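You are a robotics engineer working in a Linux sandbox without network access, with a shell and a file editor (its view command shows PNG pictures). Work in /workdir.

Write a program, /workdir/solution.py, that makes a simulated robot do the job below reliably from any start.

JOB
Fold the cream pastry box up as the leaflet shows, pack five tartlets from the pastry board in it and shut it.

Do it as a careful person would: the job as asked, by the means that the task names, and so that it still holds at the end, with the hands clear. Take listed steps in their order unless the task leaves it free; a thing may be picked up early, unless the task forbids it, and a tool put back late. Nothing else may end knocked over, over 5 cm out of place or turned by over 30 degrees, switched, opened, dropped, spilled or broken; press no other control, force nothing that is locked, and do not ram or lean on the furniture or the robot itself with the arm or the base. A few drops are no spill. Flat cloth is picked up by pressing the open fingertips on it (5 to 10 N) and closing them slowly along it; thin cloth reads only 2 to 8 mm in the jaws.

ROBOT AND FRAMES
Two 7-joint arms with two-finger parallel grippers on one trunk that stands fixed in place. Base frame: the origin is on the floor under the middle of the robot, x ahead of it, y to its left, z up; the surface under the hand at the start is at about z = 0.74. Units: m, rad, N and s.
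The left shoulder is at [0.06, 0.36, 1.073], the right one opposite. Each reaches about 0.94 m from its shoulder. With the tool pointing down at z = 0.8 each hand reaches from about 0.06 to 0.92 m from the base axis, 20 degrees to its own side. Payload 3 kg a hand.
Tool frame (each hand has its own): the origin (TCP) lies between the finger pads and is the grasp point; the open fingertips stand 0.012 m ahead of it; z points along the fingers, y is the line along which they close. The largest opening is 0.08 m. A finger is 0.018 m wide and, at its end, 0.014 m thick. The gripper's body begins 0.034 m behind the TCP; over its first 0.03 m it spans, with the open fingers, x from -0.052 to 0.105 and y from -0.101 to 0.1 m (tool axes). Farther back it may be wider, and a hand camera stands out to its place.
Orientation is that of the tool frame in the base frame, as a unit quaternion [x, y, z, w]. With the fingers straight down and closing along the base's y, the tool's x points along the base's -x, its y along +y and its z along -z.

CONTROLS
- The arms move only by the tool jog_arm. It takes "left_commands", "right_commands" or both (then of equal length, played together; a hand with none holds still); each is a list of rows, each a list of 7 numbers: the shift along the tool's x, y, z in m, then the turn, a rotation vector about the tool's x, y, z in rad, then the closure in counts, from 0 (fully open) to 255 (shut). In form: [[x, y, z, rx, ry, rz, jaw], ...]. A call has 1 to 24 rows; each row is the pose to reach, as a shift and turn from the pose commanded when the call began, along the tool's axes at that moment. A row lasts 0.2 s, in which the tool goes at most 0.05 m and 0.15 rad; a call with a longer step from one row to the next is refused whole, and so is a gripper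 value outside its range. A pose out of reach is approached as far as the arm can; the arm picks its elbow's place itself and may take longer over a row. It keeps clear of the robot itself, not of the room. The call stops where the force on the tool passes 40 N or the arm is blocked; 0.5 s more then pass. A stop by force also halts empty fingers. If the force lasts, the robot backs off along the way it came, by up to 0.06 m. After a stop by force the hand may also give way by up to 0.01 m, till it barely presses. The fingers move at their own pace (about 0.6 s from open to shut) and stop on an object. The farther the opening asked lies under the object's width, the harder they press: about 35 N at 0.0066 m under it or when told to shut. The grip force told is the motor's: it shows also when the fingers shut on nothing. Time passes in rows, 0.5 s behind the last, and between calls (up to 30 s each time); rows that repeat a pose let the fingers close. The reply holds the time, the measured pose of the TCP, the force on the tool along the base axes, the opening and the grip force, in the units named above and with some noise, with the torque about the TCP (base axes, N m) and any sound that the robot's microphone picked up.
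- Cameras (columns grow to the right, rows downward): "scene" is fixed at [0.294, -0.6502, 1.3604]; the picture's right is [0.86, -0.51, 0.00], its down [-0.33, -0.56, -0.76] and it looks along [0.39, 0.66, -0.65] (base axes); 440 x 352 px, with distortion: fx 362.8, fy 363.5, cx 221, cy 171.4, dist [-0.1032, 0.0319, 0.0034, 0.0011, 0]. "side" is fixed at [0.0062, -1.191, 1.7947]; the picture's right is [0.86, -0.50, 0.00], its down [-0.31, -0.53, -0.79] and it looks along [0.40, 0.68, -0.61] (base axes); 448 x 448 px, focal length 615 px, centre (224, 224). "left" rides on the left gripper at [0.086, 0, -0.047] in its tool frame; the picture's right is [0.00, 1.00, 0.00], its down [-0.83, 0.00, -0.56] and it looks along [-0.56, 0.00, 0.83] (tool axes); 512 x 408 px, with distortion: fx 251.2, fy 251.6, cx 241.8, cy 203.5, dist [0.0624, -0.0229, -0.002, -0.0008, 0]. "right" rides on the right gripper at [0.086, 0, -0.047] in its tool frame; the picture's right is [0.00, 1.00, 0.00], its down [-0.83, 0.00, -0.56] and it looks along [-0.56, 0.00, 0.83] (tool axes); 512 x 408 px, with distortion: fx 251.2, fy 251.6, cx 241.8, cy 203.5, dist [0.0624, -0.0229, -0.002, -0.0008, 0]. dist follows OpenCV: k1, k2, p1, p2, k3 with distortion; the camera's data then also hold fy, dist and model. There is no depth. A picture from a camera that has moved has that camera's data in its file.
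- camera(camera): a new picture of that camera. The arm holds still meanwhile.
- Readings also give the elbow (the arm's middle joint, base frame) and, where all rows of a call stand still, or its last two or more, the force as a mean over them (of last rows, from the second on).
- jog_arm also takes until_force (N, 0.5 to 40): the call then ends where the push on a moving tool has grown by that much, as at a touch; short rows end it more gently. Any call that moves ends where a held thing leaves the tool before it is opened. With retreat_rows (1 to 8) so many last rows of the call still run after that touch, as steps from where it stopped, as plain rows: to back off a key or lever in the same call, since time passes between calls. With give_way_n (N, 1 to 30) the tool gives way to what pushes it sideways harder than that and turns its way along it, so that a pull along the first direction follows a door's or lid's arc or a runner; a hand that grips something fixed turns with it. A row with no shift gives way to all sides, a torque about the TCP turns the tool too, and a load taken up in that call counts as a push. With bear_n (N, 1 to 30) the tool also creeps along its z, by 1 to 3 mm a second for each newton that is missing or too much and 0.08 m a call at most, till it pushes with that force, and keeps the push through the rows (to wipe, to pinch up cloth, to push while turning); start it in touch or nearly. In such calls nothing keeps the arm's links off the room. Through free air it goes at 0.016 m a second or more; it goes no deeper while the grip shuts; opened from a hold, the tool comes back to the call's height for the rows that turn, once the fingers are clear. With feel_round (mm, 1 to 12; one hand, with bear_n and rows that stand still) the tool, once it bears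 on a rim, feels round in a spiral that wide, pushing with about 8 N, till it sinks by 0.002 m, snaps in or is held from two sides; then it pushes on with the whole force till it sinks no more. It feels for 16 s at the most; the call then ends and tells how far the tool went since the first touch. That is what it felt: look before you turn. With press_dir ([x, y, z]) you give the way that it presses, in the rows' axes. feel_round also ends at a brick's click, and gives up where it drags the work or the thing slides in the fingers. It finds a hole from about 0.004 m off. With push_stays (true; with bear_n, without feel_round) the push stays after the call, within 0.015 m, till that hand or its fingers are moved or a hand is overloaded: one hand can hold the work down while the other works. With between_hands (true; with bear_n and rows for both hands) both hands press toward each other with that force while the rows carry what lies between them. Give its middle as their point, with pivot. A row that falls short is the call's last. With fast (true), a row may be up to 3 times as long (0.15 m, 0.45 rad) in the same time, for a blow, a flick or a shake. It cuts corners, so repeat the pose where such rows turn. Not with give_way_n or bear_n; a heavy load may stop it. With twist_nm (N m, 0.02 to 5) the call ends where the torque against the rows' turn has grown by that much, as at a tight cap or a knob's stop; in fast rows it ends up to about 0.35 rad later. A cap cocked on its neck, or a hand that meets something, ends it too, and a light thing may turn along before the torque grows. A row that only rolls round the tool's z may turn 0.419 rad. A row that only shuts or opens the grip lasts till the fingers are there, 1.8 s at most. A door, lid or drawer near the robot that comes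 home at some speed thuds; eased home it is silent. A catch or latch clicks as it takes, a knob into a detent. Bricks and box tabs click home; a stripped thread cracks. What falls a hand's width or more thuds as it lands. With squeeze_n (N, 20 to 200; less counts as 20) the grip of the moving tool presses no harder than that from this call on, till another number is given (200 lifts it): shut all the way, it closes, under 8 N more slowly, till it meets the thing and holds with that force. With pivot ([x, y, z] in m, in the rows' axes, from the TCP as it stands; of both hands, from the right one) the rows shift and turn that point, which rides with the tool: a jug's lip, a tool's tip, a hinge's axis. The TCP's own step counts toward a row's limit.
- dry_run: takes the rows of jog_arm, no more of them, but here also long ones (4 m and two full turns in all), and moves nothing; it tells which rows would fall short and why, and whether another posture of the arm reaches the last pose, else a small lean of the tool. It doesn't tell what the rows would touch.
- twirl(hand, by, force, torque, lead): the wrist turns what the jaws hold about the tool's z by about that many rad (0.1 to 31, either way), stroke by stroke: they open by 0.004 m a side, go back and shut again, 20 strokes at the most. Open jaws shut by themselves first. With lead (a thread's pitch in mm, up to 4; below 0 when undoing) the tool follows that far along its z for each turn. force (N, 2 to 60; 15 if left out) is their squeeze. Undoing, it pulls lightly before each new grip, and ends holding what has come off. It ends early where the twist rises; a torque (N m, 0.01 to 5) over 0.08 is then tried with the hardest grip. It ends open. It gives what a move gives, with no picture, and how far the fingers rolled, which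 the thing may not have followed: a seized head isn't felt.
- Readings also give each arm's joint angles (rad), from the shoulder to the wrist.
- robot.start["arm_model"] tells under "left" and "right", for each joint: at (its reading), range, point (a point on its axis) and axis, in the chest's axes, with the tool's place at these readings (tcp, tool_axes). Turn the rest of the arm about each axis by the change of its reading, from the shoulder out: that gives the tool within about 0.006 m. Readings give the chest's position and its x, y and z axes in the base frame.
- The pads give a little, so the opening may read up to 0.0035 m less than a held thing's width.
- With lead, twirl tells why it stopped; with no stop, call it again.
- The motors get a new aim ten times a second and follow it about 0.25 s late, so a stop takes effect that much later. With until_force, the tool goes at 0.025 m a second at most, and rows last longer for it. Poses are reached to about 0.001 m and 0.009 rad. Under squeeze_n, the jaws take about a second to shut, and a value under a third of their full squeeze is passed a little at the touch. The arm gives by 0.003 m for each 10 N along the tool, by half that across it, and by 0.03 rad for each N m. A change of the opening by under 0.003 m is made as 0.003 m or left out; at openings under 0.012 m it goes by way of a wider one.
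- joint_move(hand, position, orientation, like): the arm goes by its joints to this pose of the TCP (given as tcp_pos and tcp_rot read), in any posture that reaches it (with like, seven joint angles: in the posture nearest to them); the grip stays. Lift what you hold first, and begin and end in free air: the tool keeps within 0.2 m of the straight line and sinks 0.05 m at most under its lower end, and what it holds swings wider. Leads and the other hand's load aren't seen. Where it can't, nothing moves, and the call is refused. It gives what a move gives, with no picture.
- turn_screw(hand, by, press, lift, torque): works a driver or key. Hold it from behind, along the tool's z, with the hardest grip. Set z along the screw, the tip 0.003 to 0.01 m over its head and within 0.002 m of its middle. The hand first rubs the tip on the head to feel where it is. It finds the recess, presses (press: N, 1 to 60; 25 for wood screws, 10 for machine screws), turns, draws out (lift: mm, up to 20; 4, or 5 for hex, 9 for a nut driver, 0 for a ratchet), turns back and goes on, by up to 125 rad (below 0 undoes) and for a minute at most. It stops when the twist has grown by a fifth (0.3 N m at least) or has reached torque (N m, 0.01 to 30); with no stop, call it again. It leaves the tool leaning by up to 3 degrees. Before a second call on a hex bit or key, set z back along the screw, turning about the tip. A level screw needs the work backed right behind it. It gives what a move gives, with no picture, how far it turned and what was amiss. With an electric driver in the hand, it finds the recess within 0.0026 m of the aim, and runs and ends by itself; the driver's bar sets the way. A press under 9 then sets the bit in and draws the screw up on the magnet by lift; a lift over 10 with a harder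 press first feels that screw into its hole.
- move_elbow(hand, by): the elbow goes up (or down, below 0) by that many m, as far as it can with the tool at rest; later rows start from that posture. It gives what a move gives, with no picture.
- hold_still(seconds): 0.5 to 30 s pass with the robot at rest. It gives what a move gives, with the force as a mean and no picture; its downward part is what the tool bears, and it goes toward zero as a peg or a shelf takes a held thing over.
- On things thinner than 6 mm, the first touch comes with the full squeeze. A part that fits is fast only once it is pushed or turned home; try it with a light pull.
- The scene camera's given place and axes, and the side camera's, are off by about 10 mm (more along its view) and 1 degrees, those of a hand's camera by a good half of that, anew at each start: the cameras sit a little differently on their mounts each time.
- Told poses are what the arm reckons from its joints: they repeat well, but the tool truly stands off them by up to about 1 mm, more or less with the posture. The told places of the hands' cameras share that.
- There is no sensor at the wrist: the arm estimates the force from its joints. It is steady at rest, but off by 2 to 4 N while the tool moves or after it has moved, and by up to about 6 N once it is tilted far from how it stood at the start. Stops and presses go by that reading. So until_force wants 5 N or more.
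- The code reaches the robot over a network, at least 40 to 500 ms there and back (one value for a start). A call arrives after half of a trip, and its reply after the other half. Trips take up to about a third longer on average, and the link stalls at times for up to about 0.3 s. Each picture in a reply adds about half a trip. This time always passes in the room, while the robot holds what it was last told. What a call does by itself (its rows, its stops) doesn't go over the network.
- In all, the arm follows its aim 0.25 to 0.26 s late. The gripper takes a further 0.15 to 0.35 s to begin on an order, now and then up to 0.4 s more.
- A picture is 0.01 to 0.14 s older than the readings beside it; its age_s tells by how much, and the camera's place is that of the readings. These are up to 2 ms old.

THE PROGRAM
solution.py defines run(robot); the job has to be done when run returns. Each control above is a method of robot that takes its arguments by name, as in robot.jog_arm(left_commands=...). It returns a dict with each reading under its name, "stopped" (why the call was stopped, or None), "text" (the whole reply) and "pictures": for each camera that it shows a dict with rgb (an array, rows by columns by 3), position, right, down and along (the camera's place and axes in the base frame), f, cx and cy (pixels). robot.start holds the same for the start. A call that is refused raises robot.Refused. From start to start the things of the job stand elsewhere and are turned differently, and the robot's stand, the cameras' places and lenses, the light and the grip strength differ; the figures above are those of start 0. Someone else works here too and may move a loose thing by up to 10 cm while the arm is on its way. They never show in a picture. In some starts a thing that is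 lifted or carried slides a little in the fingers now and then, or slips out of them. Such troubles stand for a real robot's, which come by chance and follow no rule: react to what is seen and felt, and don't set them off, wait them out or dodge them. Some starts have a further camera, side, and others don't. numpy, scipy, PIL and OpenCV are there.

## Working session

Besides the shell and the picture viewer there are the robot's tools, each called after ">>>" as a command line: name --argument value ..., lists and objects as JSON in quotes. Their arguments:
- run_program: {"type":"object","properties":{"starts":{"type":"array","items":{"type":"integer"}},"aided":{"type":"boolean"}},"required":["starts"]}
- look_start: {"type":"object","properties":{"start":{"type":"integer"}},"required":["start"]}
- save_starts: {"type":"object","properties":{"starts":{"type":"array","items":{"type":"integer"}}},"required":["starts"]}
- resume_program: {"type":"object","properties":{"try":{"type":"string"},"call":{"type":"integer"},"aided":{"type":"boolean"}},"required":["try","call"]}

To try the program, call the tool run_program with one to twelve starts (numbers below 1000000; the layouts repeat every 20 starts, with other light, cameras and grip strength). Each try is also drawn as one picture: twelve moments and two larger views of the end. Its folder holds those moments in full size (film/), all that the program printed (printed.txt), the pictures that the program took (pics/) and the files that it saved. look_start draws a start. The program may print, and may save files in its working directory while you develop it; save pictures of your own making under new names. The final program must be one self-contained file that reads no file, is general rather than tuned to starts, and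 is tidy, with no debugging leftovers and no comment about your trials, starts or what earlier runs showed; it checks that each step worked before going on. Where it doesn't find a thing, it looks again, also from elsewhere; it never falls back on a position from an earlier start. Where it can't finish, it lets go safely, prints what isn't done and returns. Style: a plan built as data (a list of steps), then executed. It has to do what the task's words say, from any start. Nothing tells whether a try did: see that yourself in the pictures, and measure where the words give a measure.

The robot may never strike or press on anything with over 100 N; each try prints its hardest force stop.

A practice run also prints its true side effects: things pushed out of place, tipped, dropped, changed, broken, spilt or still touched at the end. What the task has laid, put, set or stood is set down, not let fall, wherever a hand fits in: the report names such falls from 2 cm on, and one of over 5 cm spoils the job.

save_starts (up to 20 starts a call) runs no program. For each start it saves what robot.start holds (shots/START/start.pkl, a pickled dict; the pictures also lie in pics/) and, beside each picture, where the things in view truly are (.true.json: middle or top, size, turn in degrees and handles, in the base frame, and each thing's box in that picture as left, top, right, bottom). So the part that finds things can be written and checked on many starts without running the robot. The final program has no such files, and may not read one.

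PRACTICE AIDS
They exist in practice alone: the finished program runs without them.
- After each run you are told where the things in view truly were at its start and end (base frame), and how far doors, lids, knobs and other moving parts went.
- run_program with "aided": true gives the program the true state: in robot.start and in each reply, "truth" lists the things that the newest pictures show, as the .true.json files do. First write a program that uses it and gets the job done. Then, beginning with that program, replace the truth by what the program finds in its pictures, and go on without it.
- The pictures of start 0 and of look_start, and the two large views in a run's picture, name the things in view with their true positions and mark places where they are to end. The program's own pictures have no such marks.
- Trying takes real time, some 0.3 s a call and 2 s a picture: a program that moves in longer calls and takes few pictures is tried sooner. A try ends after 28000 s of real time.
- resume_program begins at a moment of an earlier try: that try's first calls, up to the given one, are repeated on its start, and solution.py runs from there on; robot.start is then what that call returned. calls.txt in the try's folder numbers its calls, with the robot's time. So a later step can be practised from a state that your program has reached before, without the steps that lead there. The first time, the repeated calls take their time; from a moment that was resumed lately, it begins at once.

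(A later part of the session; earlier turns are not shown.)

```bash
cd /workdir && cat ops.py && echo ------- && cat e.py && echo ------- && cat e2.py && echo ------ && cat mk.py && cat show.sh f.sh
```

```text
X=np.array([1.,0,0]); Y=np.array([0,1.,0])
cosd=lambda a:np.cos(np.radians(a)); sind=lambda a:np.sin(np.radians(a))
TIP,HALF=12.0,8.5
PARK={'right':((0.62,-0.42,0.92),[-1.25,0.65,1.22,2.11,-0.78,0.94,-1.16]),'left':((0.60,0.06,0.92),[-0.19,0.52,0.75,1.93,-0.46,0.87,-0.77])}
class Job:
    def __init__(s,robot):
        s.A=Arms(robot); s.look()
    def look(s):
        s.o,s.B=boxpose(s.A)
    def pose(s,pt,across,side,gap,lean=0,tilt=0,pad=0):
        """pt (box mm): the low point of the tips' middle, or of the pad on the +across (pad=1) / -across (pad=-1) side"""
        T=Rot.from_rotvec(np.cross(across,Z)*np.radians(tilt)).as_matrix()
        z=T@(-Z*cosd(lean)-side*sind(lean)); x=T@(side*cosd(lean)-Z*sind(lean))
        p=np.array(pt,float)-T@across*pad*gap/2-z*TIP+Z*HALF*abs(sind(lean))
        return s.o+s.B@p/1000,s.B@frame(z,x=x),jawof(gap/1000)
    def az(s,h,R):
        a=np.degrees(np.arctan2(R[1,0],R[0,0])); lo=70 if h=='right' else -70
        return (a-lo)%360+lo
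    def route(s,h,goal,safe=0.86):
        A=s.A; p0,R0=A.p[h],A.R[h]; p,R,j=goal
        a=np.array([*p0[:2],max(p0[2],safe)]); b=np.array([*p[:2],max(p[2],safe)])
        way=[(a,R0,A.jaw[h])] if a[2]>p0[2]+1e-4 else []
        a0,a1=s.az(h,R0),s.az(h,R)
        if abs(a1-a0)>120: m=(a0+a1)/2; way.append(((a+b)/2,frame(-Z,x=[cosd(m),sind(m),0]),j))
        return A.line(h,way+[(b,R,j),(p,R,j)],0.045)
    def move(s,tag='',**goals):
        return s.A.play({h:s.route(h,g) for h,g in goals.items()},tag)
    def park(s,h):
        return (np.array(PARK[h][0]),frame(-Z,x=[0,1 if h=='left' else -1,0]),0)
    def home(s,h):
        A=s.A; p,R,_=s.park(h)
        A.last=A.r.joint_move(hand=h,position=p.tolist(),orientation=Rot.from_matrix(R).as_quat().tolist(),like=PARK[h][1]); A.note(A.last); A.sync(h); A.keep()
        log('home',h,A.last[h+'_joint angles'],A.last[h+'_tcp_pos'])
    def hold(s,h,xy,across,side,gap,lean,press=10):
        A=s.A
        s.move('to hold',**{h:s.pose((*xy,9),across,side,gap,lean)})
        A.via(h,[s.pose((*xy,3-press),across,side,gap,lean)],step=0.003,tag='hold')
    def lift(s,h,dz=0.012):
        s.A.go(h,s.A.p[h]+Z*(dz+0.01),step=0.008,tag='lift')
    def angle(s,name,default=None):
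        A=s.A
        if name in A.fresh: return A.parts[name]['now']
        log('no truth for',name); return default
    def err(s,h): return s.B.T@(np.array(s.A.last[h+'_tcp_pos'])-s.A.p[h])*1000
    def dwell(s,t): s.A.still(t)
    def seat(s,h,at,u,r,z,give):
        """pad against the edge at r until the arm gives by `give`; returns the depth"""
        A=s.A; e=s.err(h); z-=e[2]; d=give+1
        A.via(h,[at(r+5,max(z,0)+3),at(r+4,z),at(r-d,z-1)],step=0.003,tag='in')
        for k in range(3):
            miss=give-(s.err(h)-e)@u
            if abs(miss)<0.7: break
            d+=miss*1.4; A.via(h,[at(r-d,z-1)],step=0.003,tag='in+')
        return d,e
    def crack(s,h,name,hinge,u,side,L,give=4.3,top=25,lean=0):
        A=s.A; hinge=np.array([*hinge,0.])
        at=lambda r,z:s.pose(hinge+u*r+Z*z,u,side,80,lean,-2.5,pad=1)
        s.move('to edge',**{h:at(L+8,8)})
        for z in (-1.2,-2,0.8,-1.2,-2):
            s.look(); d,e=s.seat(h,at,u,L,z,give)
            A.via(h,[at(L*cosd(t)-d-min(1,t/10)+max(0,t-25)/8,L*sind(t)-e[2]) for t in np.linspace(0,top,int(L/8)+3)[1:]],tag=f'arc{top}')
            held=(s.err(h)-e)@u
            if held>1.2: s.dwell(1)
            A.via(h,[at(L+6,L*sind(top)-8),at(L+8,8)],step=0.01,tag='release')
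            if held>1.2: return True
        raise SystemExit
    def raise_panel(s,h,name,hinge,u,side,L,lean=20,give=4,top=50,gap=80):
        A=s.A; hinge=np.array([*hinge,0.]); s.look(); rest=s.angle(name,8)
        at=lambda r,z:s.pose(hinge+u*r+Z*z,u,side,gap,lean,-2.5,pad=1)
        A.via(h,[at(L+8,8)],tag='regrip'); z=max(2.5,L*sind(rest)-7)
        d,e=s.seat(h,at,u,L*cosd(rest),z,give)
        A.via(h,[at(L*cosd(t)-d*np.clip((60-t)/35,0.25,1),z+L*(sind(t)-sind(rest))-e[2]) for t in np.linspace(rest,top,int(L/8)+3)[1:]],tag=f'arc{top}')
        s.look()
    def push_panel(s,h,hinge,u,side,L,start,end,lean=20):
        A=s.A; hinge=np.array([*hinge,0.]); r=L-9; s.look()
        at=lambda r,z:s.pose(hinge+u*r+Z*z,u,side,80,lean,-2.5,pad=1)
        s.move('to push',**{h:at(L+4,L*sind(start)+4)})
        A.via(h,[at(L+3,L*sind(start)-11)]+[at(L*cosd(t)+1.5-max(0,60-t)/10,L*sind(t)-9) if t<=90 else at(r*cosd(t)+1.5*sind(t),1.5+r*sind(t)-1.5*cosd(t)) for t in np.linspace(start,end,int((end-start)/6))],step=0.008,tag=f'push{end}')
        s.dwell(6)
        A.via(h,[at(r*cosd(end)+8,r*sind(end)+10),at(4,L+2),at(22,L+14)],step=0.012,tag='off')
    def sides(s):
        A=s.A; s.look(); s.hold('left',(0,-40),X,-Y,80,22,12)
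        for sx in (1,-1):
            n='right side' if sx>0 else 'left side'
            s.crack('right',n,(96.5*sx,22),X*sx,Y,48,lean=3)
            s.raise_panel('right',n,(96.5*sx,22),X*sx,Y,48,10,top=72); s.dwell(3)
            A.via(h:='right',[(A.p[h]+s.B@X*sx*0.03,),(A.p[h]+s.B@X*sx*0.03+Z*0.03,)],step=0.012,tag='release')
        s.move(right=s.pose((0,60,120),X,Y,80,20)); s.lift('left'); s.look(); s.hold('left',(0,-108),X,-Y,80,20,10)
        for sx in (-1,1): s.push_panel('right',(96.5*sx,-20),X*sx,Y,48,36,139,20)
    def ear(s,h,sx,sy,end=138,lean=0,z=20):
        A=s.A; u=X*sx; side=Y*sy
        at=lambda x,y,z=z:s.pose((sx*x,sy*y,z),u,side,80,lean,0,pad=1)
        def on(f):
            if f<=90: r=42+6*f/90; hx=98+2*f/90; return at(hx-r*sind(f)+1.5*cosd(f),71+r*cosd(f)+1.5*sind(f)+8.7)
            r=34+4*(f-90)/60; return at(100.5-r*sind(f)/0.98+1.5*cosd(f)-14,71+r*cosd(f)+1.5*sind(f)+8.7)
        s.look(); s.move('to ear',**{h:at(114,121.7,40)})
        A.via(h,[at(114,121.7)]+[on(f) for f in (*range(0,91,15),*np.linspace(105,end,5))],step=0.008,tag='ear sweep'); s.dwell(4)
        A.via(h,[on(f) for f in (130,110,90,70)]+[(on(70)[0]+Z*0.055,)],step=0.015,tag='ear off')
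    def yaw(s): return np.degrees(np.arctan2(s.B[1,0],s.B[0,0]))%360
    def drag(s,d):
        A=s.A; h='right'; d=np.array([*d,0.]); b=s.B.T
        s.hold(h,(b@(-d*1000*0.12))[:2],b@X,b@-Y,80,20,press=4)
        A.play({h:A.line(h,[(A.p[h]+d/0.82,)],0.006)},'drag')
        s.lift(h); s.look()
    def swing(s,a):
        A=s.A; h='right'; sx=np.sign(a); u=X*sx
        at=lambda r,z:s.pose((sx*r,215,z),u,Y,80,10,-2.5,pad=1)
        s.move('to swing',**{h:at(141,10)})
        A.via(h,[at(140,4),at(139,1.3),at(132,1.3)],step=0.003,tag='in')
        c=s.o+s.B@np.array([0,-0.04,0]); p,R=A.p[h],A.R[h]
        A.play({h:[(c+rz(t)@(p-c),rz(t)@R,0) for t in np.linspace(0,a,int(abs(a)/2)+2)[1:]]},'swing')
        A.via(h,[(A.p[h]+rz(a)@s.B@u*0.005,),(A.p[h]+rz(a)@s.B@u*0.005+Z*0.02,)],step=0.01,tag='off'); s.look()
    def place(s,goal=(0.60,-0.205)):
        for k in range(8):
            d=np.array(goal)-s.o[:2]; a=180-s.yaw(); n=np.linalg.norm(d); log('place',d,a)
            if n>(0.012 if abs(a)<3 else 0.03): s.drag(d*min(1,0.16/n))
            elif abs(a)>=3: s.swing(np.clip(a,-35,35))
            else: return
    def front_up(s):
        A=s.A; h='left'; s.look()
        s.hold('right',(0,36),X,Y,80,2,10)
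        s.crack(h,'front wall',(0,-74),-Y,X,101,give=2.8,top=36)
        s.raise_panel(h,'front wall',(0,-74),-Y,X,101,0,give=2.5,top=54,gap=40); s.dwell(3)
        A.via(h,[s.pose((0,-185,66),-Y,X,40,0,-2.5,pad=1),s.pose((0,-185,90),-Y,X,40,0,-2.5,pad=1)],step=0.012,tag='release')
        at=lambda y,z,l=22:s.pose((0,y-8.7*cosd(l),z-17*sind(l)),X,-Y,40,l)
        s.move('turn',**{h:at(-182,75)})
        way=[at(-178,36)]+[at(-74-(92*cosd(t)+1.5*sind(t))-(6 if t<60 else 0)*(60-t)/30,1.5+92*sind(t),22+max(0,t-50)/4) for t in np.linspace(23,90,9)]
        A.via(h,way,step=0.012,tag='wall up')
        A.via(h,[at(-72+41*sind(t)-1.5*cosd(t)+t/8,52+41*cosd(t)+t/6,32) for t in np.linspace(10,90,9)],step=0.008,tag='roll'); s.dwell(4)
        A.via(h,[at(-40,100,32),at(-80,115,32),at(-120,115)],step=0.012,tag='off')
    def tuck(s):
        A=s.A; h='left'; s.lift('right'); s.move(right=s.pose((0,125,100),X,Y,80,15)); s.look(); s.hold('right',(0,125),X,Y,80,15,7); s.look()
        at=lambda y,z,yo:s.pose((0,y,z),Y,X,y-yo,0,0,pad=1)
        s.move('to tuck',**{h:at(-135,100,-145)})
        A.via(h,[at(-130,80,-140),at(-95,82,-115),at(-70,78,-100),at(-52,66,-96),at(-42,54,-92)],step=0.008,tag='over')
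        for w in((-40,42,-86),(-42,32,-80),(-47,22,-77),(-54,14,-76),(-60,12,-76),(-64,12,-75.5),(-66,12,-75)):
            A.via(h,[at(*w)]*2,step=0.004,tag=f'tuck{w}')
-------
exec(open('ops.py').read())
def run(robot):
    J=Job(robot); A=J.A
    J.sides()
    J.ear('right',1,1); J.ear('right',-1,1)
    J.move(left=J.pose((0,-150,120),X,-Y,80,0),right=J.pose((0,135,120),X,Y,80,10)); J.look()
    J.hold('right',(0,110),X,Y,80,15,press=7)
    J.ear('left',1,-1,132); J.ear('left',-1,-1,132,lean=8)
    J.lift('right'); J.move(right=J.pose((0,36,100),X,Y,80,2),left=J.pose((0,-160,120),-Y,X,80,0))
    if hasattr(robot,'save'): robot.save('tmp/ears.pkl')
-------
exec(open('ops.py').read())
VIEW=dict(eye=(0.45,-0.05,0.12),at=(0,-0.07,0.05))
def run(robot):
    J=Job(robot); A=J.A
    J.front_up()
    if hasattr(robot,'save'): robot.save('tmp/frontup.pkl')
    J.tuck()
------
"""mk.py script [try call]: assemble solution.py from lib0 + script (+ the commanded pose at a resumed call)"""
import sys,json,glob
st=None
if len(sys.argv)>2:
    d='runs/'+sys.argv[2]; t=[float(l.split()[1]) for l in open(d+'/calls.txt') if l.split()[0]==sys.argv[3]][0]
    for f in glob.glob(d+'/**/state.txt',recursive=True):
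        for l in open(f):
            j=json.loads(l)
            if j['t']<=t+0.11: st=j
    if st: print('state at',st['t'],'for',t); st['t']=t
open('solution.py','w').write(f'STATE={st!r}\n'+open('lib0.py').read()+open(sys.argv[1]).read().replace("exec(open('ops.py').read())",open('ops.py').read()))
#!/bin/bash
d=${D:-$(ls -dt runs/*/ | head -1)}; echo $d; cat $(find $d -name log.txt) | sed 's/, 0.74[0-2]\]/]/; s/  */ /g; s/ g80.0//; s/ t0//; s/box //' | grep -vE "${V:-XXX}" | cut -c1-${W:-260}
#!/bin/bash
python3 t1.py "$@" | sed 's/| box [^t]*t/t/; s/[LR].\(pad\|finger\).|\(box\|lid\|back wall\) [0-9]*,* *//g' | grep -E "CLEAR|REACH|FORCE|body|cam|block|${G:-XXX}" | cut -c1-250
```

```bash
cd /workdir && cat sim.py && cat t1.py && cat kin.py && cat tools.py
```

```text
"""My own rough model of the card blank and two floating hands, with the robot's API."""
import numpy as np, mujoco, pickle, cv2
from scipy.spatial.transform import Rotation as Rot
import kin
T=1.5
def sx(poly,s): return [(s*x,y) for x,y in poly]
PAN={}  # name: parent, pivot, axis, polygons, crease length
def R_(x0,x1,y0,y1): return [(x0,y0),(x1,y0),(x1,y1),(x0,y1)]
PAN['box']=(None,(0,0),None,[R_(-96.5,96.5,-65.3,74),R_(-96.5,96.5,-74,-69.7),R_(-96.5,-72,-69.7,-65.3),R_(72,96.5,-69.7,-65.3),R_(-35,35,-69.7,-65.3)],0)
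for s,n in((1,'right'),(-1,'left')):
    PAN[n+' side']=('box',(s*96.5,0),(0,-s,0),[sx(R_(96.5,144.5,-71,71),s)],142)
    PAN[n+' front ear']=(n+' side',(s*121,-71),(-1,0,0),[sx([(99.5,-71),(99.5,-130),(133,-130),(143,-112),(143,-71)],s)],44)
    PAN[n+' back ear']=(n+' side',(s*121,71),(1,0,0),[sx([(99.5,71),(99.5,125.5),(133,125.5),(143,107),(143,71)],s)],44)
PAN['front wall']=('box',(0,-74),(-1,0,0),[R_(-98,98,-122,-74)],193)
PAN['wall top']=('front wall',(0,-122),(-1,0,0),[R_(-94,94,-129,-122)],188)
PAN['inner wall']=('wall top',(0,-129),(-1,0,0),[[(-94,-129),(94,-129),(89,-175),(-89,-175)],R_(37,70,-177.3,-175),R_(-70,-37,-177.3,-175)],188)
PAN['back wall']=('box',(0,74),(1,0,0),[R_(-96.5,96.5,74,122)],193)
PAN['lid']=('back wall',(0,122),(1,0,0),[R_(-92,92,122,260)],184)
PAN['lid flap']=('lid',(0,260),(1,0,0),[[(-86,260),(86,260),(75,300),(-75,300)]],172)
for s,n in((1,'right'),(-1,'left')):
    PAN[n+' lid wing']=('lid',(s*92,191),(0,-s,0),[sx([(92,128),(105,134),(117,146),(132,173),(132,238),(92,252)],s)],125)
def f(v): return ' '.join(f'{a:.6f}' for a in np.ravel(v))
def build(mu_pad=1.0,edge=0.40):
    assets=[]
    def body(n):
        par,piv,ax,polys,L=PAN[n]; piv=np.array(piv,float)
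        pp=np.array(PAN[par][1]) if par else 0
        s=f'<body name="{n}" pos="{f([*((piv-pp)/1000),0])}">'+(f'<joint name="{n}" axis="{f(ax)}" damping="{L*4e-5}" armature="2e-5" frictionloss="{L*5e-5}"/>' if par else '<freejoint name="box"/>')
        for i,p in enumerate(polys):
            p=np.array(p,float)-piv; com='class="card"'
            if len(p)==4 and len(set(p[:,0]))==2 and len(set(p[:,1]))==2:
                s+=f'<geom name="{n}.{i}" {com} type="box" pos="{f([*p.mean(0)/1000,0])}" size="{f([*np.ptp(p,axis=0)/2000,T/1000])}"/>'
            else:
                assets.append(f'<mesh name="{n}{i}" vertex="{f([[x/1000,y/1000,z/1000] for x,y in p for z in(-T,T)])}"/>'); s+=f'<geom name="{n}.{i}" {com} type="mesh" mesh="{n}{i}"/>'
        return s+''.join(body(c) for c in PAN if PAN[c][0]==n)+'</body>'
    blank=body('box')
    v=[]
    for s in(1,-1):
        for y in(1,14): v+=[(s*6.7,y,12.1),(s*8.1,y,11.7),(s*8.7,y,10.3)]
        v+=[(s*10.5,26,-25),(s*10.5,26,-36),(s*10.5,11,-25),(s*10.5,11,-36),(s*8.7,8,-7)]
    assets.append(f'<mesh name="fin" vertex="{f(np.array(v)/1000)}"/>')
    v=[(sx_*x,sy*y,z) for sx_ in(1,-1) for sy in(1,-1) for x,y,z in((17,93,-34),(24,101,-42),(28,101,-70),(28,96,-110),(20,88,-122))]
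    assets.append(f'<mesh name="hand" vertex="{f(np.array(v)/1000)}"/>')
    hands='';act=''
    for h in('left','right'):
        fin=''
        for k,q in(('a','1 0 0 0'),('b','0 0 0 1')):
            fin+=f'''<body name="{h}_{k}" quat="{q}" gravcomp="1"><inertial pos="0 0 0" mass="0.05" diaginertia="1e-5 1e-5 1e-5"/><joint name="{h}_{k}" type="slide" axis="0 1 0" range="0 0.04" armature="0.2" damping="60"/>
            <geom name="{h} finger{k}" class="rob" type="mesh" mesh="fin" friction="0.05" rgba=".8 .8 .8 1"/><geom name="{h} pad{k}" class="pad" type="box" size=".0085 .004 .0085" pos="0 .0055 .0034"/>'''
            for i,(x,z,hz) in enumerate(((.0055,.009,.003),(-.0055,.009,.003),(.0055,-.0021,.0035),(-.0055,-.0021,.0035))):
                fin+=f'<geom name="{h} pad{k}{i}" class="pad" type="box" size=".003 .002 {hz}" pos="{x} .002 {z}"/>'
            fin+='</body>'
        hands+=f'''<body name="{h}_ref" mocap="true"><site name="{h}_ref"/></body><body name="{h}" gravcomp="1"><joint name="{h}" type="free"/><inertial pos="0 0 0" mass="2" diaginertia=".02 .02 .02"/><site name="{h}"/>
        <geom name="{h} body" class="rob" type="mesh" mesh="hand"/><geom name="{h} block" class="rob" type="box" pos="-.039 0 -.058" size=".013 .017 .017" rgba=".15 .15 .15 1"/>
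        <geom name="{h} cam" class="rob" type="box" pos=".089 0 -.064" size=".013 .014 .013" euler="0 -34 0" rgba=".15 .15 .15 1"/><geom name="{h} stalk" class="rob" type="capsule" fromto=".08 0 -.07 .028 0 -.09" size=".006" rgba=".15 .15 .15 1"/>
        <geom name="{h} wrist" class="rob" type="cylinder" pos="0 0 -.18" size=".045 .07"/>{fin}</body>'''
        for i in range(6):
            g=np.eye(6)[i]; act+=f'<position site="{h}" refsite="{h}_ref" gear="{f(g)}" kp="{2500 if i<3 else 33}" kv="{130 if i<3 else 1.5}"/>'
    for h in('left','right'): act+=f'<position name="{h}_j" joint="{h}_a" kp="10000" forcerange="-70 70"/>'
    eq=''.join(f'<joint joint1="{h}_a" joint2="{h}_b" solref="0.003 1" solimp="0.99 0.999 0.001"/>' for h in('left','right'))
    ex=''.join(f'<exclude body1="{h}_a" body2="{h}_b"/>' for h in('left','right'))
    return f'''<mujoco><option timestep="0.001" integrator="implicitfast" cone="elliptic" impratio="10"/>
    <default><geom solref="0.005 1" solimp="0.97 0.999 0.0005"/><default class="card"><geom density="170" friction="0.45" rgba=".85 .75 .55 1"/></default><default class="rob"><geom friction="0.3" rgba=".9 .9 .95 1" mass="0"/></default><default class="pad"><geom friction="{mu_pad}" rgba=".2 .2 .2 1" mass="0"/></default></default>
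    <asset>{''.join(assets)}</asset><worldbody><geom name="table" type="box" pos="{edge+.4} 0 .72" size=".4 .9 .02" friction="0.05" rgba=".45 .35 .25 1"/>{blank}{hands}</worldbody><equality>{eq}</equality><contact>{ex}</contact><actuator>{act}</actuator></mujoco>'''
class Refused(Exception): pass
class Sim:
    Refused=Refused
    def __init__(s,xy=(0.60,-0.17),yaw=180,mu=1.0,tau=1.2,keep=0.65,edge=0.4,snap=None):
        s.m=mujoco.MjModel.from_xml_string(build(mu,edge)); s.d=mujoco.MjData(s.m); m,d=s.m,s.d
        s.names=[n for n in PAN if n!='box']; s.jid=np.array([m.joint(n).id for n in s.names]); s.qa=m.jnt_qposadr[s.jid]
        s.ty=np.array([PAN[n][4]*tau/1000 for n in s.names]); s.keepf=keep; s.y0=np.radians(12)
        s.hi=np.full(len(s.names),s.y0); s.lo=-s.hi; s.rest=s.hi*0
        d.joint('box').qpos[:]=[*xy,0.7415,*Rot.from_euler('z',yaw,degrees=True).as_quat(scalar_first=True)]
        s.cmd={};s.q={};s.jaw={};s.jawnow={}
        for h,y in(('left',0.3),('right',-0.25)):
            s.cmd[h]=(np.array([0.55,y,1.02]),np.diag([-1.,1,-1])); s.jaw[h]=s.jawnow[h]=0.04
            d.joint(h).qpos[:]=[*s.cmd[h][0],0,0,1,0]; d.joint(h+'_a').qpos=d.joint(h+'_b').qpos=0.04
            s.q[h]=kin.ik(h,*s.cmd[h])[0]
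        s.film=[];s.touch={};s.warn=[]
        if snap:
            z=pickle.load(open(snap,'rb')); d.qpos[:]=z.pop('qpos'); d.time=z.pop('time'); s.__dict__.update(z)
        for h in s.cmd: s.aim(h,*s.cmd[h])
        s.steps(50); s.start=s.reply()
    def save(s,fn): pickle.dump(dict(qpos=s.d.qpos.copy(),time=s.d.time,hi=s.hi,lo=s.lo,rest=s.rest,cmd=s.cmd,q=s.q,jaw=s.jaw,jawnow=s.jawnow),open(fn,'wb'))
    def aim(s,h,p,R):
        i=s.m.body(h+'_ref').mocapid[0]; s.d.mocap_pos[i]=p; s.d.mocap_quat[i]=Rot.from_matrix(R).as_quat(scalar_first=True)
    def steps(s,n):
        m,d=s.m,s.d
        for _ in range(n//10):
            th=d.qpos[s.qa]; up=th>s.hi; dn=th<s.lo
            s.rest=s.rest+np.where(up,(th-s.hi)*s.keepf,0)+np.where(dn,(th-s.lo)*s.keepf,0)
            s.hi=np.where(up,th,s.hi); s.lo=np.where(dn,th,s.lo); w=np.where(up,s.hi-s.rest,np.where(dn,s.rest-s.lo,(s.hi-s.lo)/2))
            s.hi=s.rest+w; s.lo=s.rest-w
            m.jnt_stiffness[s.jid]=s.ty/w; m.qpos_spring[s.qa]=s.rest
            for k,h in enumerate(('left','right')):
                s.jawnow[h]+=np.clip(s.jaw[h]-s.jawnow[h],-0.00067,0.00067); d.ctrl[12+k]=s.jawnow[h]
            mujoco.mj_step(m,d,10)
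    def contacts(s):
        m,d=s.m,s.d; F=np.zeros(6); acc={}
        for i in range(d.ncon):
            a,b=(m.geom(g).name.split('.')[0].rstrip('0123') for g in d.contact.geom[i])
            isr=lambda n:n.split()[-1] in('fingera','fingerb','pada','padb','body','block','cam','stalk','wrist')
            if isr(a) or isr(b):
                mujoco.mj_contactForce(m,d,i,F); k=f'{a}|{b}' if isr(a) else f'{b}|{a}'; acc[k]=acc.get(k,0)+F[0]
        for k,v in acc.items():
            if v>0.2: s.touch[k]=max(s.touch.get(k,0),v)
    def force(s,h):
        return (s.d.site(h).xpos-s.d.site(h+'_ref').xpos)*2500
    def jog_arm(s,left_commands=None,right_commands=None,**kw):
        rows={h:r for h,r in(('left',left_commands),('right',right_commands)) if r}
        base=dict(s.cmd); n=len(next(iter(rows.values()))); stopped=None; assert n<=24
        for i in range(n):
            seg={}
            for h,r in rows.items():
                r=np.array(r[i]); p0,R0=s.cmd[h]; p=base[h][0]+base[h][1]@r[:3]; R=base[h][1]@Rot.from_rotvec(r[3:6]).as_matrix()
                rv=Rot.from_matrix(R0.T@R).as_rotvec()
                if np.linalg.norm(p-p0)>0.0501 or np.linalg.norm(rv)>0.1501: raise Refused(f'row {i}')
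                seg[h]=(p0,p,R0,rv); s.cmd[h]=(p,R); s.jaw[h]=0.04*(1-r[6]/255)
                s.q[h],e=kin.ik(h,p,R,s.q[h],it=40)
                if e>0.002: s.warn.append(f'{h} REACH {e*1000:.0f} q={np.round(s.q[h],2)}')
                z,nm=kin.lowest(h,s.q[h])
                if z<0.76 and nm[:2] not in('ha','bl','ca'): s.warn.append(f'{h} LOW {nm} {z:.3f}')
            c=kin.clearance(s.q['left'],s.q['right'])
            if c[0]<0.008: s.warn.append(f'CLEAR {c[0]*1000:.0f} {c[1]} {c[2]}')
            for k in range(1,11):
                for h,(p0,p,R0,rv) in seg.items(): s.aim(h,p0+(p-p0)*k/10,R0@Rot.from_rotvec(rv*k/10).as_matrix())
                s.steps(20)
                if k%5==0: s.contacts()
            s.film.append(s.d.qpos.copy())
            for h in s.cmd:
                if np.linalg.norm(s.force(h))>40: s.warn.append(f'{h} FORCE {np.linalg.norm(s.force(h)):.0f} row {i}')
        s.steps(500); s.contacts(); s.film.append(s.d.qpos.copy())
        return s.reply()
    def joint_move(s,hand,position,orientation,like):
        h=hand; s.cmd[h]=(np.array(position),Rot.from_quat(orientation).as_matrix()); s.q[h]=kin.ik(h,*s.cmd[h],like)[0]
        s.d.joint(h).qpos[:]=[*position,orientation[3],*orientation[:3]]; s.aim(h,*s.cmd[h]); s.steps(50); return s.reply()
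    def hold_still(s,seconds): s.steps(int(min(seconds,1)*1000)); return s.reply()
    def reply(s):
        d=s.d; r=dict(time_s=round(d.time,1),stopped=None,pictures={})
        for h in s.cmd:
            r[h+'_tcp_pos']=np.round(d.site(h).xpos,4).tolist(); r[h+'_tcp_rot']=Rot.from_matrix(d.site(h).xmat.reshape(3,3)).as_quat().tolist()
            r[h+'_ft_force']=r[h+'_mean force']=np.round(s.force(h),1).tolist(); r[h+'_finger_gap']=2*d.joint(h+'_a').qpos[0]; r[h+'_joint angles']=s.q[h].tolist(); r[h+'_gripper_force']=round(abs(d.actuator(h+'_j').force[0])/2,1)
        B=d.body('box').xmat.reshape(3,3)
        r['truth']=[dict(name='cream pastry box',centre=np.round(d.body('box').xpos,3).tolist(),yaw=round(float(np.degrees(np.arctan2(B[1,0],B[0,0]))),1),tilt=round(float(np.degrees(np.arccos(min(1,B[2,2]))))))]
        r['truth']+=[dict(name='cream pastry box '+n,pivot=d.body(n).xpos.tolist(),centre=d.body(n).xipos.tolist(),now=float(np.degrees(d.qpos[a]))) for n,a in zip(s.names,s.qa)]
        w=s.warn; w=w if len(w)<3 else [w[0],f'..{len(w)}..',min(w,key=lambda t:int(t.split()[1]) if t.startswith('CLEAR') else 99),w[-1]]
        r['text']='\n'.join(w+['{'+', '.join(f"{k.replace('left ','L.',1) if k.startswith('left') else k.replace('right ','R.',1)} {v:.0f}" for k,v in s.touch.items())+'}']); s.warn=[]; s.touch={}
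        return r
    def render(s,qpos=None,eye=(0.3,-0.25,0.3),at=None,W=320,H=240,fov=38):
        m=s.m; d=mujoco.MjData(m); d.qpos[:]=s.d.qpos if qpos is None else qpos; mujoco.mj_forward(m,d)
        b=d.body('box'); yaw=np.arctan2(b.xmat[3],b.xmat[0]); B=Rot.from_euler('z',yaw).as_matrix()
        at=b.xpos+B@np.array((0,0,0.04) if at is None else at); e=at+B@np.array(eye)
        z=(at-e)/np.linalg.norm(at-e); x=np.cross(z,[0,1e-3,1]); x/=np.linalg.norm(x); y=np.cross(z,x); fo=H/2/np.tan(np.radians(fov/2))
        U,V=np.meshgrid(np.arange(W)-W/2,np.arange(H)-H/2); D=z+U[...,None]/fo*x+V[...,None]/fo*y; n=W*H
        gid=np.zeros(n,np.int32); dist=np.zeros(n); nor=np.zeros(3*n)
        mujoco.mj_multiRay(m,d,e,D.ravel(),None,1,-1,gid,dist,nor,n,5.0)
        N=nor.reshape(H,W,3); G=gid.reshape(H,W); sh=0.55+0.3*np.abs(N@z)+0.2*(N@np.array([0.3,0.5,0.8]))
        im=np.where(G[...,None]>=0,m.geom_rgba[G,:3]*sh[...,None],0.6)
        Bd=m.geom_bodyid[G]; im[1:][(Bd[1:]!=Bd[:-1])]*=0.5; im[:,1:][(Bd[:,1:]!=Bd[:,:-1])]*=0.5
        return (np.clip(im,0,1)*255).astype(np.uint8)
    def sheet(s,fn,n=12,cols=4,span=None,**kw):
        a,b=span or (0,len(s.film)); idx=np.linspace(a,b-1,n).astype(int)
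        ims=[cv2.putText(s.render(s.film[i],**kw),str(i),(3,14),0,0.5,(255,255,255)) for i in idx]
        cv2.imwrite(fn,np.vstack([np.hstack(ims[i:i+cols]) for i in range(0,n,cols)])[...,::-1])
import time,sys,re
STATE=None
exec(open('lib0.py').read())
def log(*a):
    t=' '.join(str(x) for x in a); t=re.sub(r'e\[[^\]]*\] [\d.]+ ','',t); t=t.replace(', 0.741]',']').replace('  ',' ')
    print(t[:300])
from sim import Sim
robot=Sim((0.60,-0.20),180,snap=sys.argv[2] if len(sys.argv)>2 else None)
exec(open(sys.argv[1]).read())
if len(sys.argv)<3:
    for h in HANDS: robot.start=robot.joint_move(h,PARK[h][0],Rot.from_matrix(frame(-Z,x=[0,1 if h=='left' else -1,0])).as_quat(),PARK[h][1])
STATE=dict(t=robot.start['time_s'],p={h:robot.cmd[h][0] for h in HANDS},R={h:robot.cmd[h][1] for h in HANDS},jaw={h:jawof(2*robot.jaw[h]) for h in HANDS})
t=time.time(); run(robot); robot.sheet('tmp/a.png',**globals().get('VIEW',dict(eye=(0.35,-0.35,0.25))))
"""Offline arm model (panda DH, left arm mirrored) with capsule clearance."""
import numpy as np
from scipy.spatial.transform import Rotation as Rot
LO=np.array([-2.862,-1.728,-2.862,0.5,-2.862,-0.576,-3.648]);HI=np.array([2.862,1.728,2.862,3.037,2.862,3.124,2.077])
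M=np.diag([1.,-1,1])
def _T(a,d,al,th):
    ca,sa,c,s=np.cos(al),np.sin(al),np.cos(th),np.sin(th)
    return np.array([[c,-s,0,a],[s*ca,c*ca,-sa,-d*sa],[s*sa,c*sa,ca,d*ca],[0,0,0,1]])
h=np.pi/2
DH=[(0,0,0),(0,0,-h),(0,.316,h),(.0825,0,h),(-.0825,.384,-h),(0,0,h),(.088,0,h)]
SG=np.array([1,1,1,-1,1,-1,1.]);OF=np.array([0,0,0,0,0,np.pi,np.pi/4])
def chain(q):
    T=np.eye(4);T[:3,3]=[.06,-.36,1.073];out=[]
    for (a,d,al),t in zip(DH,q*SG+OF):
        T=T@_T(a,d,al,t);out.append(T)
    out.append(T@_T(0,.207,0,-np.pi/4+np.pi))
    return out
def mir(hand,p,R):
    return (p,R) if hand=='right' else (M@p,M@R@M)
def fk(hand,q):
    T=chain(np.array(q))[-1];return mir(hand,T[:3,3],T[:3,:3])
HOME=np.array([0.25,0.1,0.1,2.08,0,0.96,0.37])
def ik(hand,p,R,q0=None,it=200,pull=0.02):
    p,R=mir(hand,np.array(p,float),R)
    if q0 is None:
        q=HOME.copy(); az=np.arctan2(p[1]+.36,p[0]-.06); q[0]=az*0.75;q[2]=az*0.25
        cam=np.arctan2(R[1,0],R[0,0]); q[6]=(az-(cam-np.pi)+3.9)%(2*np.pi)-3.9
    else: q=np.array(q0,float)
    for i in range(it):
        C=chain(q);T=C[-1]
        e=np.r_[p-T[:3,3],0.3*Rot.from_matrix(R@T[:3,:3].T).as_rotvec()]
        if np.linalg.norm(e)<2e-5:break
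        J=np.array([np.r_[np.cross(c[:3,2],T[:3,3]-c[:3,3]),0.3*c[:3,2]]*s for c,s in zip(C[:7],SG)]).T
        n=np.linalg.norm(e);e=e*min(1,0.05/n)
        q=np.clip(q+J.T@np.linalg.solve(J@J.T+2e-4*np.eye(6),e),LO,HI)
    return q,np.linalg.norm(e)
CAPS=[(2,(0,0,-.22),(0,0,-.07),.06),(3,(0,0,-.06),(0,0,.06),.06),(4,(0,0,-.31),(0,0,-.21),.06),(4,(0,.08,-.2),(0,.08,-.06),.03),(4,(0,.075,0),(0,.08,0),.05),
 (5,(0,0,-.07),(0,0,.01),.05),(5,(.088,0,0),(0,0,0),.048),(6,(0,0,-.04),(0,0,.065),.046),(7,(0,.06,-.125),(0,-.06,-.125),.03),
 (7,(0,.08,-.06),(0,-.08,-.06),.028),(7,(0,.08,-.085),(0,-.08,-.085),.028),(7,(-.035,0,-.058),(-.035,0,-.06),.024),(7,(.09,0,-.064),(.03,0,-.09),.018),(7,(0,0,-.03),(0,0,0),.016)]
NAMES=['upper','elbow','fore','bar','barend','l6','l6b','l7','btn','hand','hand2','block','cam','fing']
def caps(hand,q):
    C=chain(np.array(q));A=[];B=[]
    for i,a,b,r in CAPS:
        T=C[i];A.append(T[:3,:3]@a+T[:3,3]);B.append(T[:3,:3]@b+T[:3,3])
    A,B=np.array(A),np.array(B)
    if hand=='left':A=A@M;B=B@M
    return A,B,np.array([c[3] for c in CAPS])
def clearance(ql,qr,skip_fing=True):
    t=np.linspace(0,1,9)[None,:,None]
    A,B,r=caps('left',ql);P=A[:,None]+(B-A)[:,None]*t
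    A,B,r2=caps('right',qr);Q=A[:,None]+(B-A)[:,None]*t
    D=np.linalg.norm(P[:,None,:,None]-Q[None,:,None,:],axis=-1).min((2,3))-r[:,None]-r2[None]
    if skip_fing:D[-1,-1]=1
    i,j=np.unravel_index(D.argmin(),D.shape);return D[i,j],NAMES[i],NAMES[j]
def lowest(hand,q):
    A,B,r=caps(hand,q);z=(np.minimum(A[:,2],B[:,2])-r)[:-1];return z.min(),NAMES[z.argmin()]
if __name__=='__main__':
    print(fk('right',[0.265,0.101,0.098,2.086,-0.012,0.956,0.37]));print(fk('left',[-0.021,-0.161,-0.003,2.239,-0.002,1.065,-0.024]))
    print(fk('right',[0.304,1.162,0.159,0.391,0.063,2.084,0.421]))
def swivel(q):
    C=chain(np.array(q));S=C[0][:3,3];W=C[5][:3,3];E=C[3][:3,3];n=(W-S)/np.linalg.norm(W-S)
    up=np.array([0,0,1.])-n*n[2];up/=np.linalg.norm(up);e=E-S
    return np.degrees(np.arctan2(e@np.cross(n,up),e@up))
def ik_sw(hand,p,R,sw,q=None):
    q=ik(hand,p,R,q)[0]
    for k in range(200):
        d=sw-swivel(q)
        if abs(d)<0.3: break
        C=chain(q);T=C[-1];J=np.array([np.r_[np.cross(c[:3,2],T[:3,3]-c[:3,3]),c[:3,2]]*s for c,s in zip(C[:7],SG)]).T
        n=np.linalg.svd(J)[2][-1];g=(swivel(q+1e-4*n)-swivel(q))/1e-4
        q=ik(hand,p,R,q+n*np.clip(d/g,-.05,.05))[0]
    return q
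import json, numpy as np, cv2
from PIL import Image, ImageDraw
def load(path):
    c=json.load(open(path.replace('.png','.json'))); c['rgb']=np.array(Image.open(path).convert('RGB')); return c
def project(c,P):
    P=np.asarray(P,float)-np.array(c['position']); x=P@np.array(c['right']); y=P@np.array(c['down']); z=P@np.array(c['along'])
    x=x/z;y=y/z
    k1,k2,p1,p2,k3=c.get('dist',[0]*5); r=x*x+y*y; g=1+k1*r+k2*r*r+k3*r**3
    u=x*g+2*p1*x*y+p2*(r+2*x*x); v=y*g+p1*(r+2*y*y)+2*p2*x*y
    return np.stack([c['f']*u+c['cx'],c.get('fy',c['f'])*v+c['cy']],-1)
def rect(c,o,ex,ey,xr,yr,res):
    X,Y=np.meshgrid(np.arange(xr[0],xr[1],res),np.arange(yr[1],yr[0],-res))
    P=np.array(o)+X[...,None]*np.array(ex)+Y[...,None]*np.array(ey)
    uv=project(c,P).astype(np.float32)
    return cv2.remap(c['rgb'],uv[...,0],uv[...,1],cv2.INTER_CUBIC)
def grid(a,xr,yr,res,step=20):
    im=Image.fromarray(a); d=ImageDraw.Draw(im); k=1/res/1000
    for x in range(int(np.ceil(xr[0]*1000/step))*step,int(xr[1]*1000),step):
        u=(x-xr[0]*1000)*k; d.line([(u,0),(u,im.height)],fill=(0,0,255) if x==0 else (120,160,255)); d.text((u+2,2),str(x),fill=(255,0,0))
    for y in range(int(np.ceil(yr[0]*1000/step))*step,int(yr[1]*1000),step):
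        v=(yr[1]*1000-y)*k; d.line([(0,v),(im.width,v)],fill=(0,0,255) if y==0 else (120,160,255)); d.text((2,v+2),str(y),fill=(255,0,0))
    return np.array(im)
```

View /workdir/start0/pics/000_scene.png

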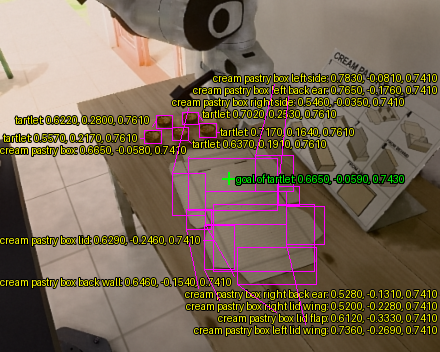

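```bash
cd /workdir && python3 mk.py e.py 018_start0 17 && (G=XXX timeout 500 ./f.sh e.py | tail -20)
```

```text
state at 34.8 for 34.8
```

>>> resume_program --try "018_start0" --call 17 --aided true

```text
start 0: the program ran to its end; ended at 87 s after 30 calls; force stops 1, the hardest at 40 N; side effects: tart box is still touched; tart box right side is still touched; picture: runs/024_start0/film.png
truly, at the start (base frame, m): cream pastry box middle [0.665, -0.058, 0.741], turned 169.0 degrees; tartlet middle [0.637, 0.191, 0.761], turned -83.0 degrees; cream pastry box inside top [0.665, -0.059, 0.743], turned 169.0 degrees; tartlet middle [0.717, 0.164, 0.761], turned -58.0 degrees; tartlet middle [0.557, 0.217, 0.761], turned -108.0 degrees; tartlet middle [0.702, 0.253, 0.761], turned -8.0 degrees; tartlet middle [0.622, 0.28, 0.761], turned -33.0 degrees; cream pastry box back wall middle [0.646, -0.154, 0.741], turned to -0.0 degrees (shut 90.0, open 0.0); cream pastry box right back ear middle [0.528, -0.131, 0.741], turned to 0.0 degrees (shut 90.0, open 0.0); cream pastry box right lid wing middle [0.52, -0.228, 0.741], turned to 0.0 degrees (shut 90.0, open 0.0); cream pastry box lid middle [0.629, -0.246, 0.741], turned to 0.0 degrees (shut 90.0, open 0.0); cream pastry box right side middle [0.546, -0.035, 0.741], turned to 0.0 degrees (shut 90.0, open 0.0); cream pastry box lid flap middle [0.612, -0.333, 0.741], turned to 0.0 degrees (shut 90.0, open 0.0); cream pastry box left back ear middle [0.765, -0.176, 0.741], turned to 0.0 degrees (shut 90.0, open 0.0); cream pastry box left lid wing middle [0.736, -0.269, 0.741], turned to 0.0 degrees (shut 90.0, open 0.0); cream pastry box left side middle [0.783, -0.081, 0.741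], turned to 0.0 degrees (shut 90.0, open 0.0)
truly, at the end (base frame, m): cream pastry box middle [0.672, -0.191, 0.741], turned -172.0 degrees; tartlet middle [0.637, 0.191, 0.761], turned -83.0 degrees; cream pastry box inside top [0.672, -0.193, 0.743], turned -172.0 degrees; tartlet middle [0.717, 0.164, 0.761], turned -58.0 degrees; tartlet middle [0.557, 0.217, 0.761], turned -108.0 degrees; tartlet middle [0.702, 0.253, 0.761], turned -8.0 degrees; tartlet middle [0.622, 0.28, 0.761], turned -33.0 degrees; cream pastry box right side middle [0.553, -0.209, 0.741], turned to -0.0 degrees (shut 90.0, open 0.0); cream pastry box right back ear middle [0.567, -0.305, 0.742], turned to 0.0 degrees (shut 90.0, open 0.0); cream pastry box front wall middle [0.658, -0.094, 0.742], turned to 0.0 degrees (shut 90.0, open 0.0); cream pastry box right front ear middle [0.538, -0.11, 0.742], turned to 0.0 degrees (shut 90.0, open 0.0); cream pastry box wall top middle [0.654, -0.067, 0.742], turned to 0.0 degrees (shut 90.0, open 0.0); cream pastry box inner wall middle [0.65, -0.04, 0.742], turned to 0.0 degrees (shut 90.0, open 0.0); cream pastry box back wall middle [0.686, -0.289, 0.742], turned to 0.0 degrees (shut 90.0, open 0.0); cream pastry box right lid wing middle [0.591, -0.399, 0.742], turned to 0.0 degrees (shut 90.0, open 0.0); cream pastry box left side middle [0.791, -0.174, 0.742], turned to 0.0 degrees (shut 90.0, open 0.0)
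truly, parts that move: cream pastry box back wall turns from 90 (shut) to 0 (open) degrees: -0 at the start, -0 to -0 on the way, 0 at the end; cream pastry box right back ear turns from 90 (shut) to 0 (open) degrees: 0 at the start, 0 to 0 on the way, 0 at the end; cream pastry box right lid wing turns from 90 (shut) to 0 (open) degrees: 0 at the start, 0 to 0 on the way, 0 at the end; cream pastry box lid turns from 90 (shut) to 0 (open) degrees: 0 at the start, 0 to 0 on the way, -0 at the end; cream pastry box right side turns from 90 (shut) to 0 (open) degrees: 0 at the start, 0 to 0.4 on the way, -0 at the end; cream pastry box lid flap turns from 90 (shut) to 0 (open) degrees: 0 at the start, 0 to 0 on the way, 0 at the end; cream pastry box left back ear turns from 90 (shut) to 0 (open) degrees: 0 at the start, 0 to 0 on the way, 0 at the end; cream pastry box left lid wing turns from 90 (shut) to 0 (open) degrees: 0 at the start, 0 to 0 on the way, 0 at the end
```

```bash
cd /workdir && V="to hold|to edge|regrip|to ear|to push" ./show.sh
```

```text
runs/024_start0/
state restored
[39.2] hold l: e[ 1.6 -0.7 12.3] 0.4 F[-8.1 6.4 23.8] | [0.605, -0.206] 179.0 
[44.3] in r: e[-4.5 0.4 2.2] 0.8 F[-9.9 -0.3 10.7] | [0.605, -0.207] 179.0 
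[46.5] arc25 r: e[-0.4 0.2 0.7] 0.5 F[0.9 1.7 1.3] | [0.609, -0.207] 180.0 
[47.7] release r: e[-0.3 0.4 0.2] 0.5 F[0.9 0.9 0.5] | [0.609, -0.207] 180.0 
[50.3] in r: e[-4.5 0.9 3.4] 0.8 F[0.1 0.6 1.2] | [0.609, -0.206] 180.0 stopped in row 9 (right hand): the force on the tool passed its limit at 40 N (the readings are from after the stop)
[51.7] in+ r: e[-3.5 0.5 3.2] 0.8 F[-11.5 1.1 14.9] | [0.617, -0.206] -180.0 
[52.6] in+ r: e[-3. 0.5 3.1] 0.8 F[-11.2 0.7 15.4] | [0.618, -0.206] -180.0 
[53.4] in+ r: e[-3.6 0.2 3.1] 0.9 F[-11.5 -0.7 14.9] | [0.62, -0.206] -179.0 
[55.6] arc25 r: e[ 0.2 -0.2 -0.5] 0.0 F[0.5 0.4 1.8] | [0.625, -0.205] -179.0 
[57.0] release r: e[0.1 0.2 0. ] 0.1 F[-0.8 2.3 1.8] | [0.625, -0.205] -179.0 
[60.3] in r: e[-0.2 -0.2 0.5] 0.6 F[-3.6 -1.8 5.7] | [0.629, -0.204] -178.0 
[61.3] in+ r: e[-0.9 -0.1 0.4] 0.6 F[-4.1 -0.3 6.3] | [0.634, -0.204] -178.0 
[62.4] in+ r: e[-0.8 -0.6 0.2] 0.7 F[-4.3 -1.6 6.1] | [0.639, -0.203] -177.0 
[63.4] in+ r: e[-1.1 -0.5 0.5] 0.7 F[-4.8 -1.8 6.8] | [0.643, -0.201] -176.0 
[65.6] arc25 r: e[ 0.3 -0.4 -0.4] 0.2 F[0.6 0.3 2.5] | [0.644, -0.201] -176.0 
[67.3] release r: e[ 0.6 -0.4 -0.5] 0.2 F[-0.1 -0.3 0.9] | [0.644, -0.201] -176.0 
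[70.9] in r: e[-1.8 -0.1 1.9] 0.8 F[-7.1 -2. 8.8] | [0.648, -0.2] -175.0 
[71.7] in+ r: e[-0.8 0.1 1.8] 0.8 F[-4.9 -1.2 8.3] | [0.651, -0.199] -175.0 
[72.8] in+ r: e[-2.4 0.1 1.9] 0.8 F[-7.5 -1.6 9. ] | [0.654, -0.198] -175.0 
[73.6] in+ r: e[-0.8 -0.3 1.8] 0.8 F[-5.7 -1.1 7.9] | [0.657, -0.197] -174.0 
[75.8] arc25 r: e[ 0.7 -0.2 -0.1] 0.3 F[1.3 1.1 1.4] | [0.658, -0.197] -174.0 
[77.3] release r: e[ 0.5 0. -0.5] 0.3 F[0.6 1.8 1.5] | [0.658, -0.197] -174.0 
[80.5] in r: e[-1.7 -0.2 2.7] 0.8 F[-9.1 -1.5 12. ] | [0.662, -0.195] -173.0 
[81.3] in+ r: e[-1.9 0. 2.6] 0.8 F[-9.4 -1.5 12.1] | [0.664, -0.195] -173.0 
[82.2] in+ r: e[-1.2 -0.1 2.5] 0.8 F[-7.6 -1.5 12.2] | [0.667, -0.194] -173.0 
[83.2] in+ r: e[-2. -0.2 2.5] 0.8 F[-9.3 -1.4 12.9] | [0.67, -0.193] -172.0 
[85.5] arc25 r: e[ 0.3 0.3 -0.2] 0.3 F[-1. 0.7 0.1] | [0.672, -0.191] -172.0 
[86.9] release r: e[ 0.2 0.5 -0.2] 0.2 F[-0.6 1.2 2. ] | [0.672, -0.191] -172.0 
```

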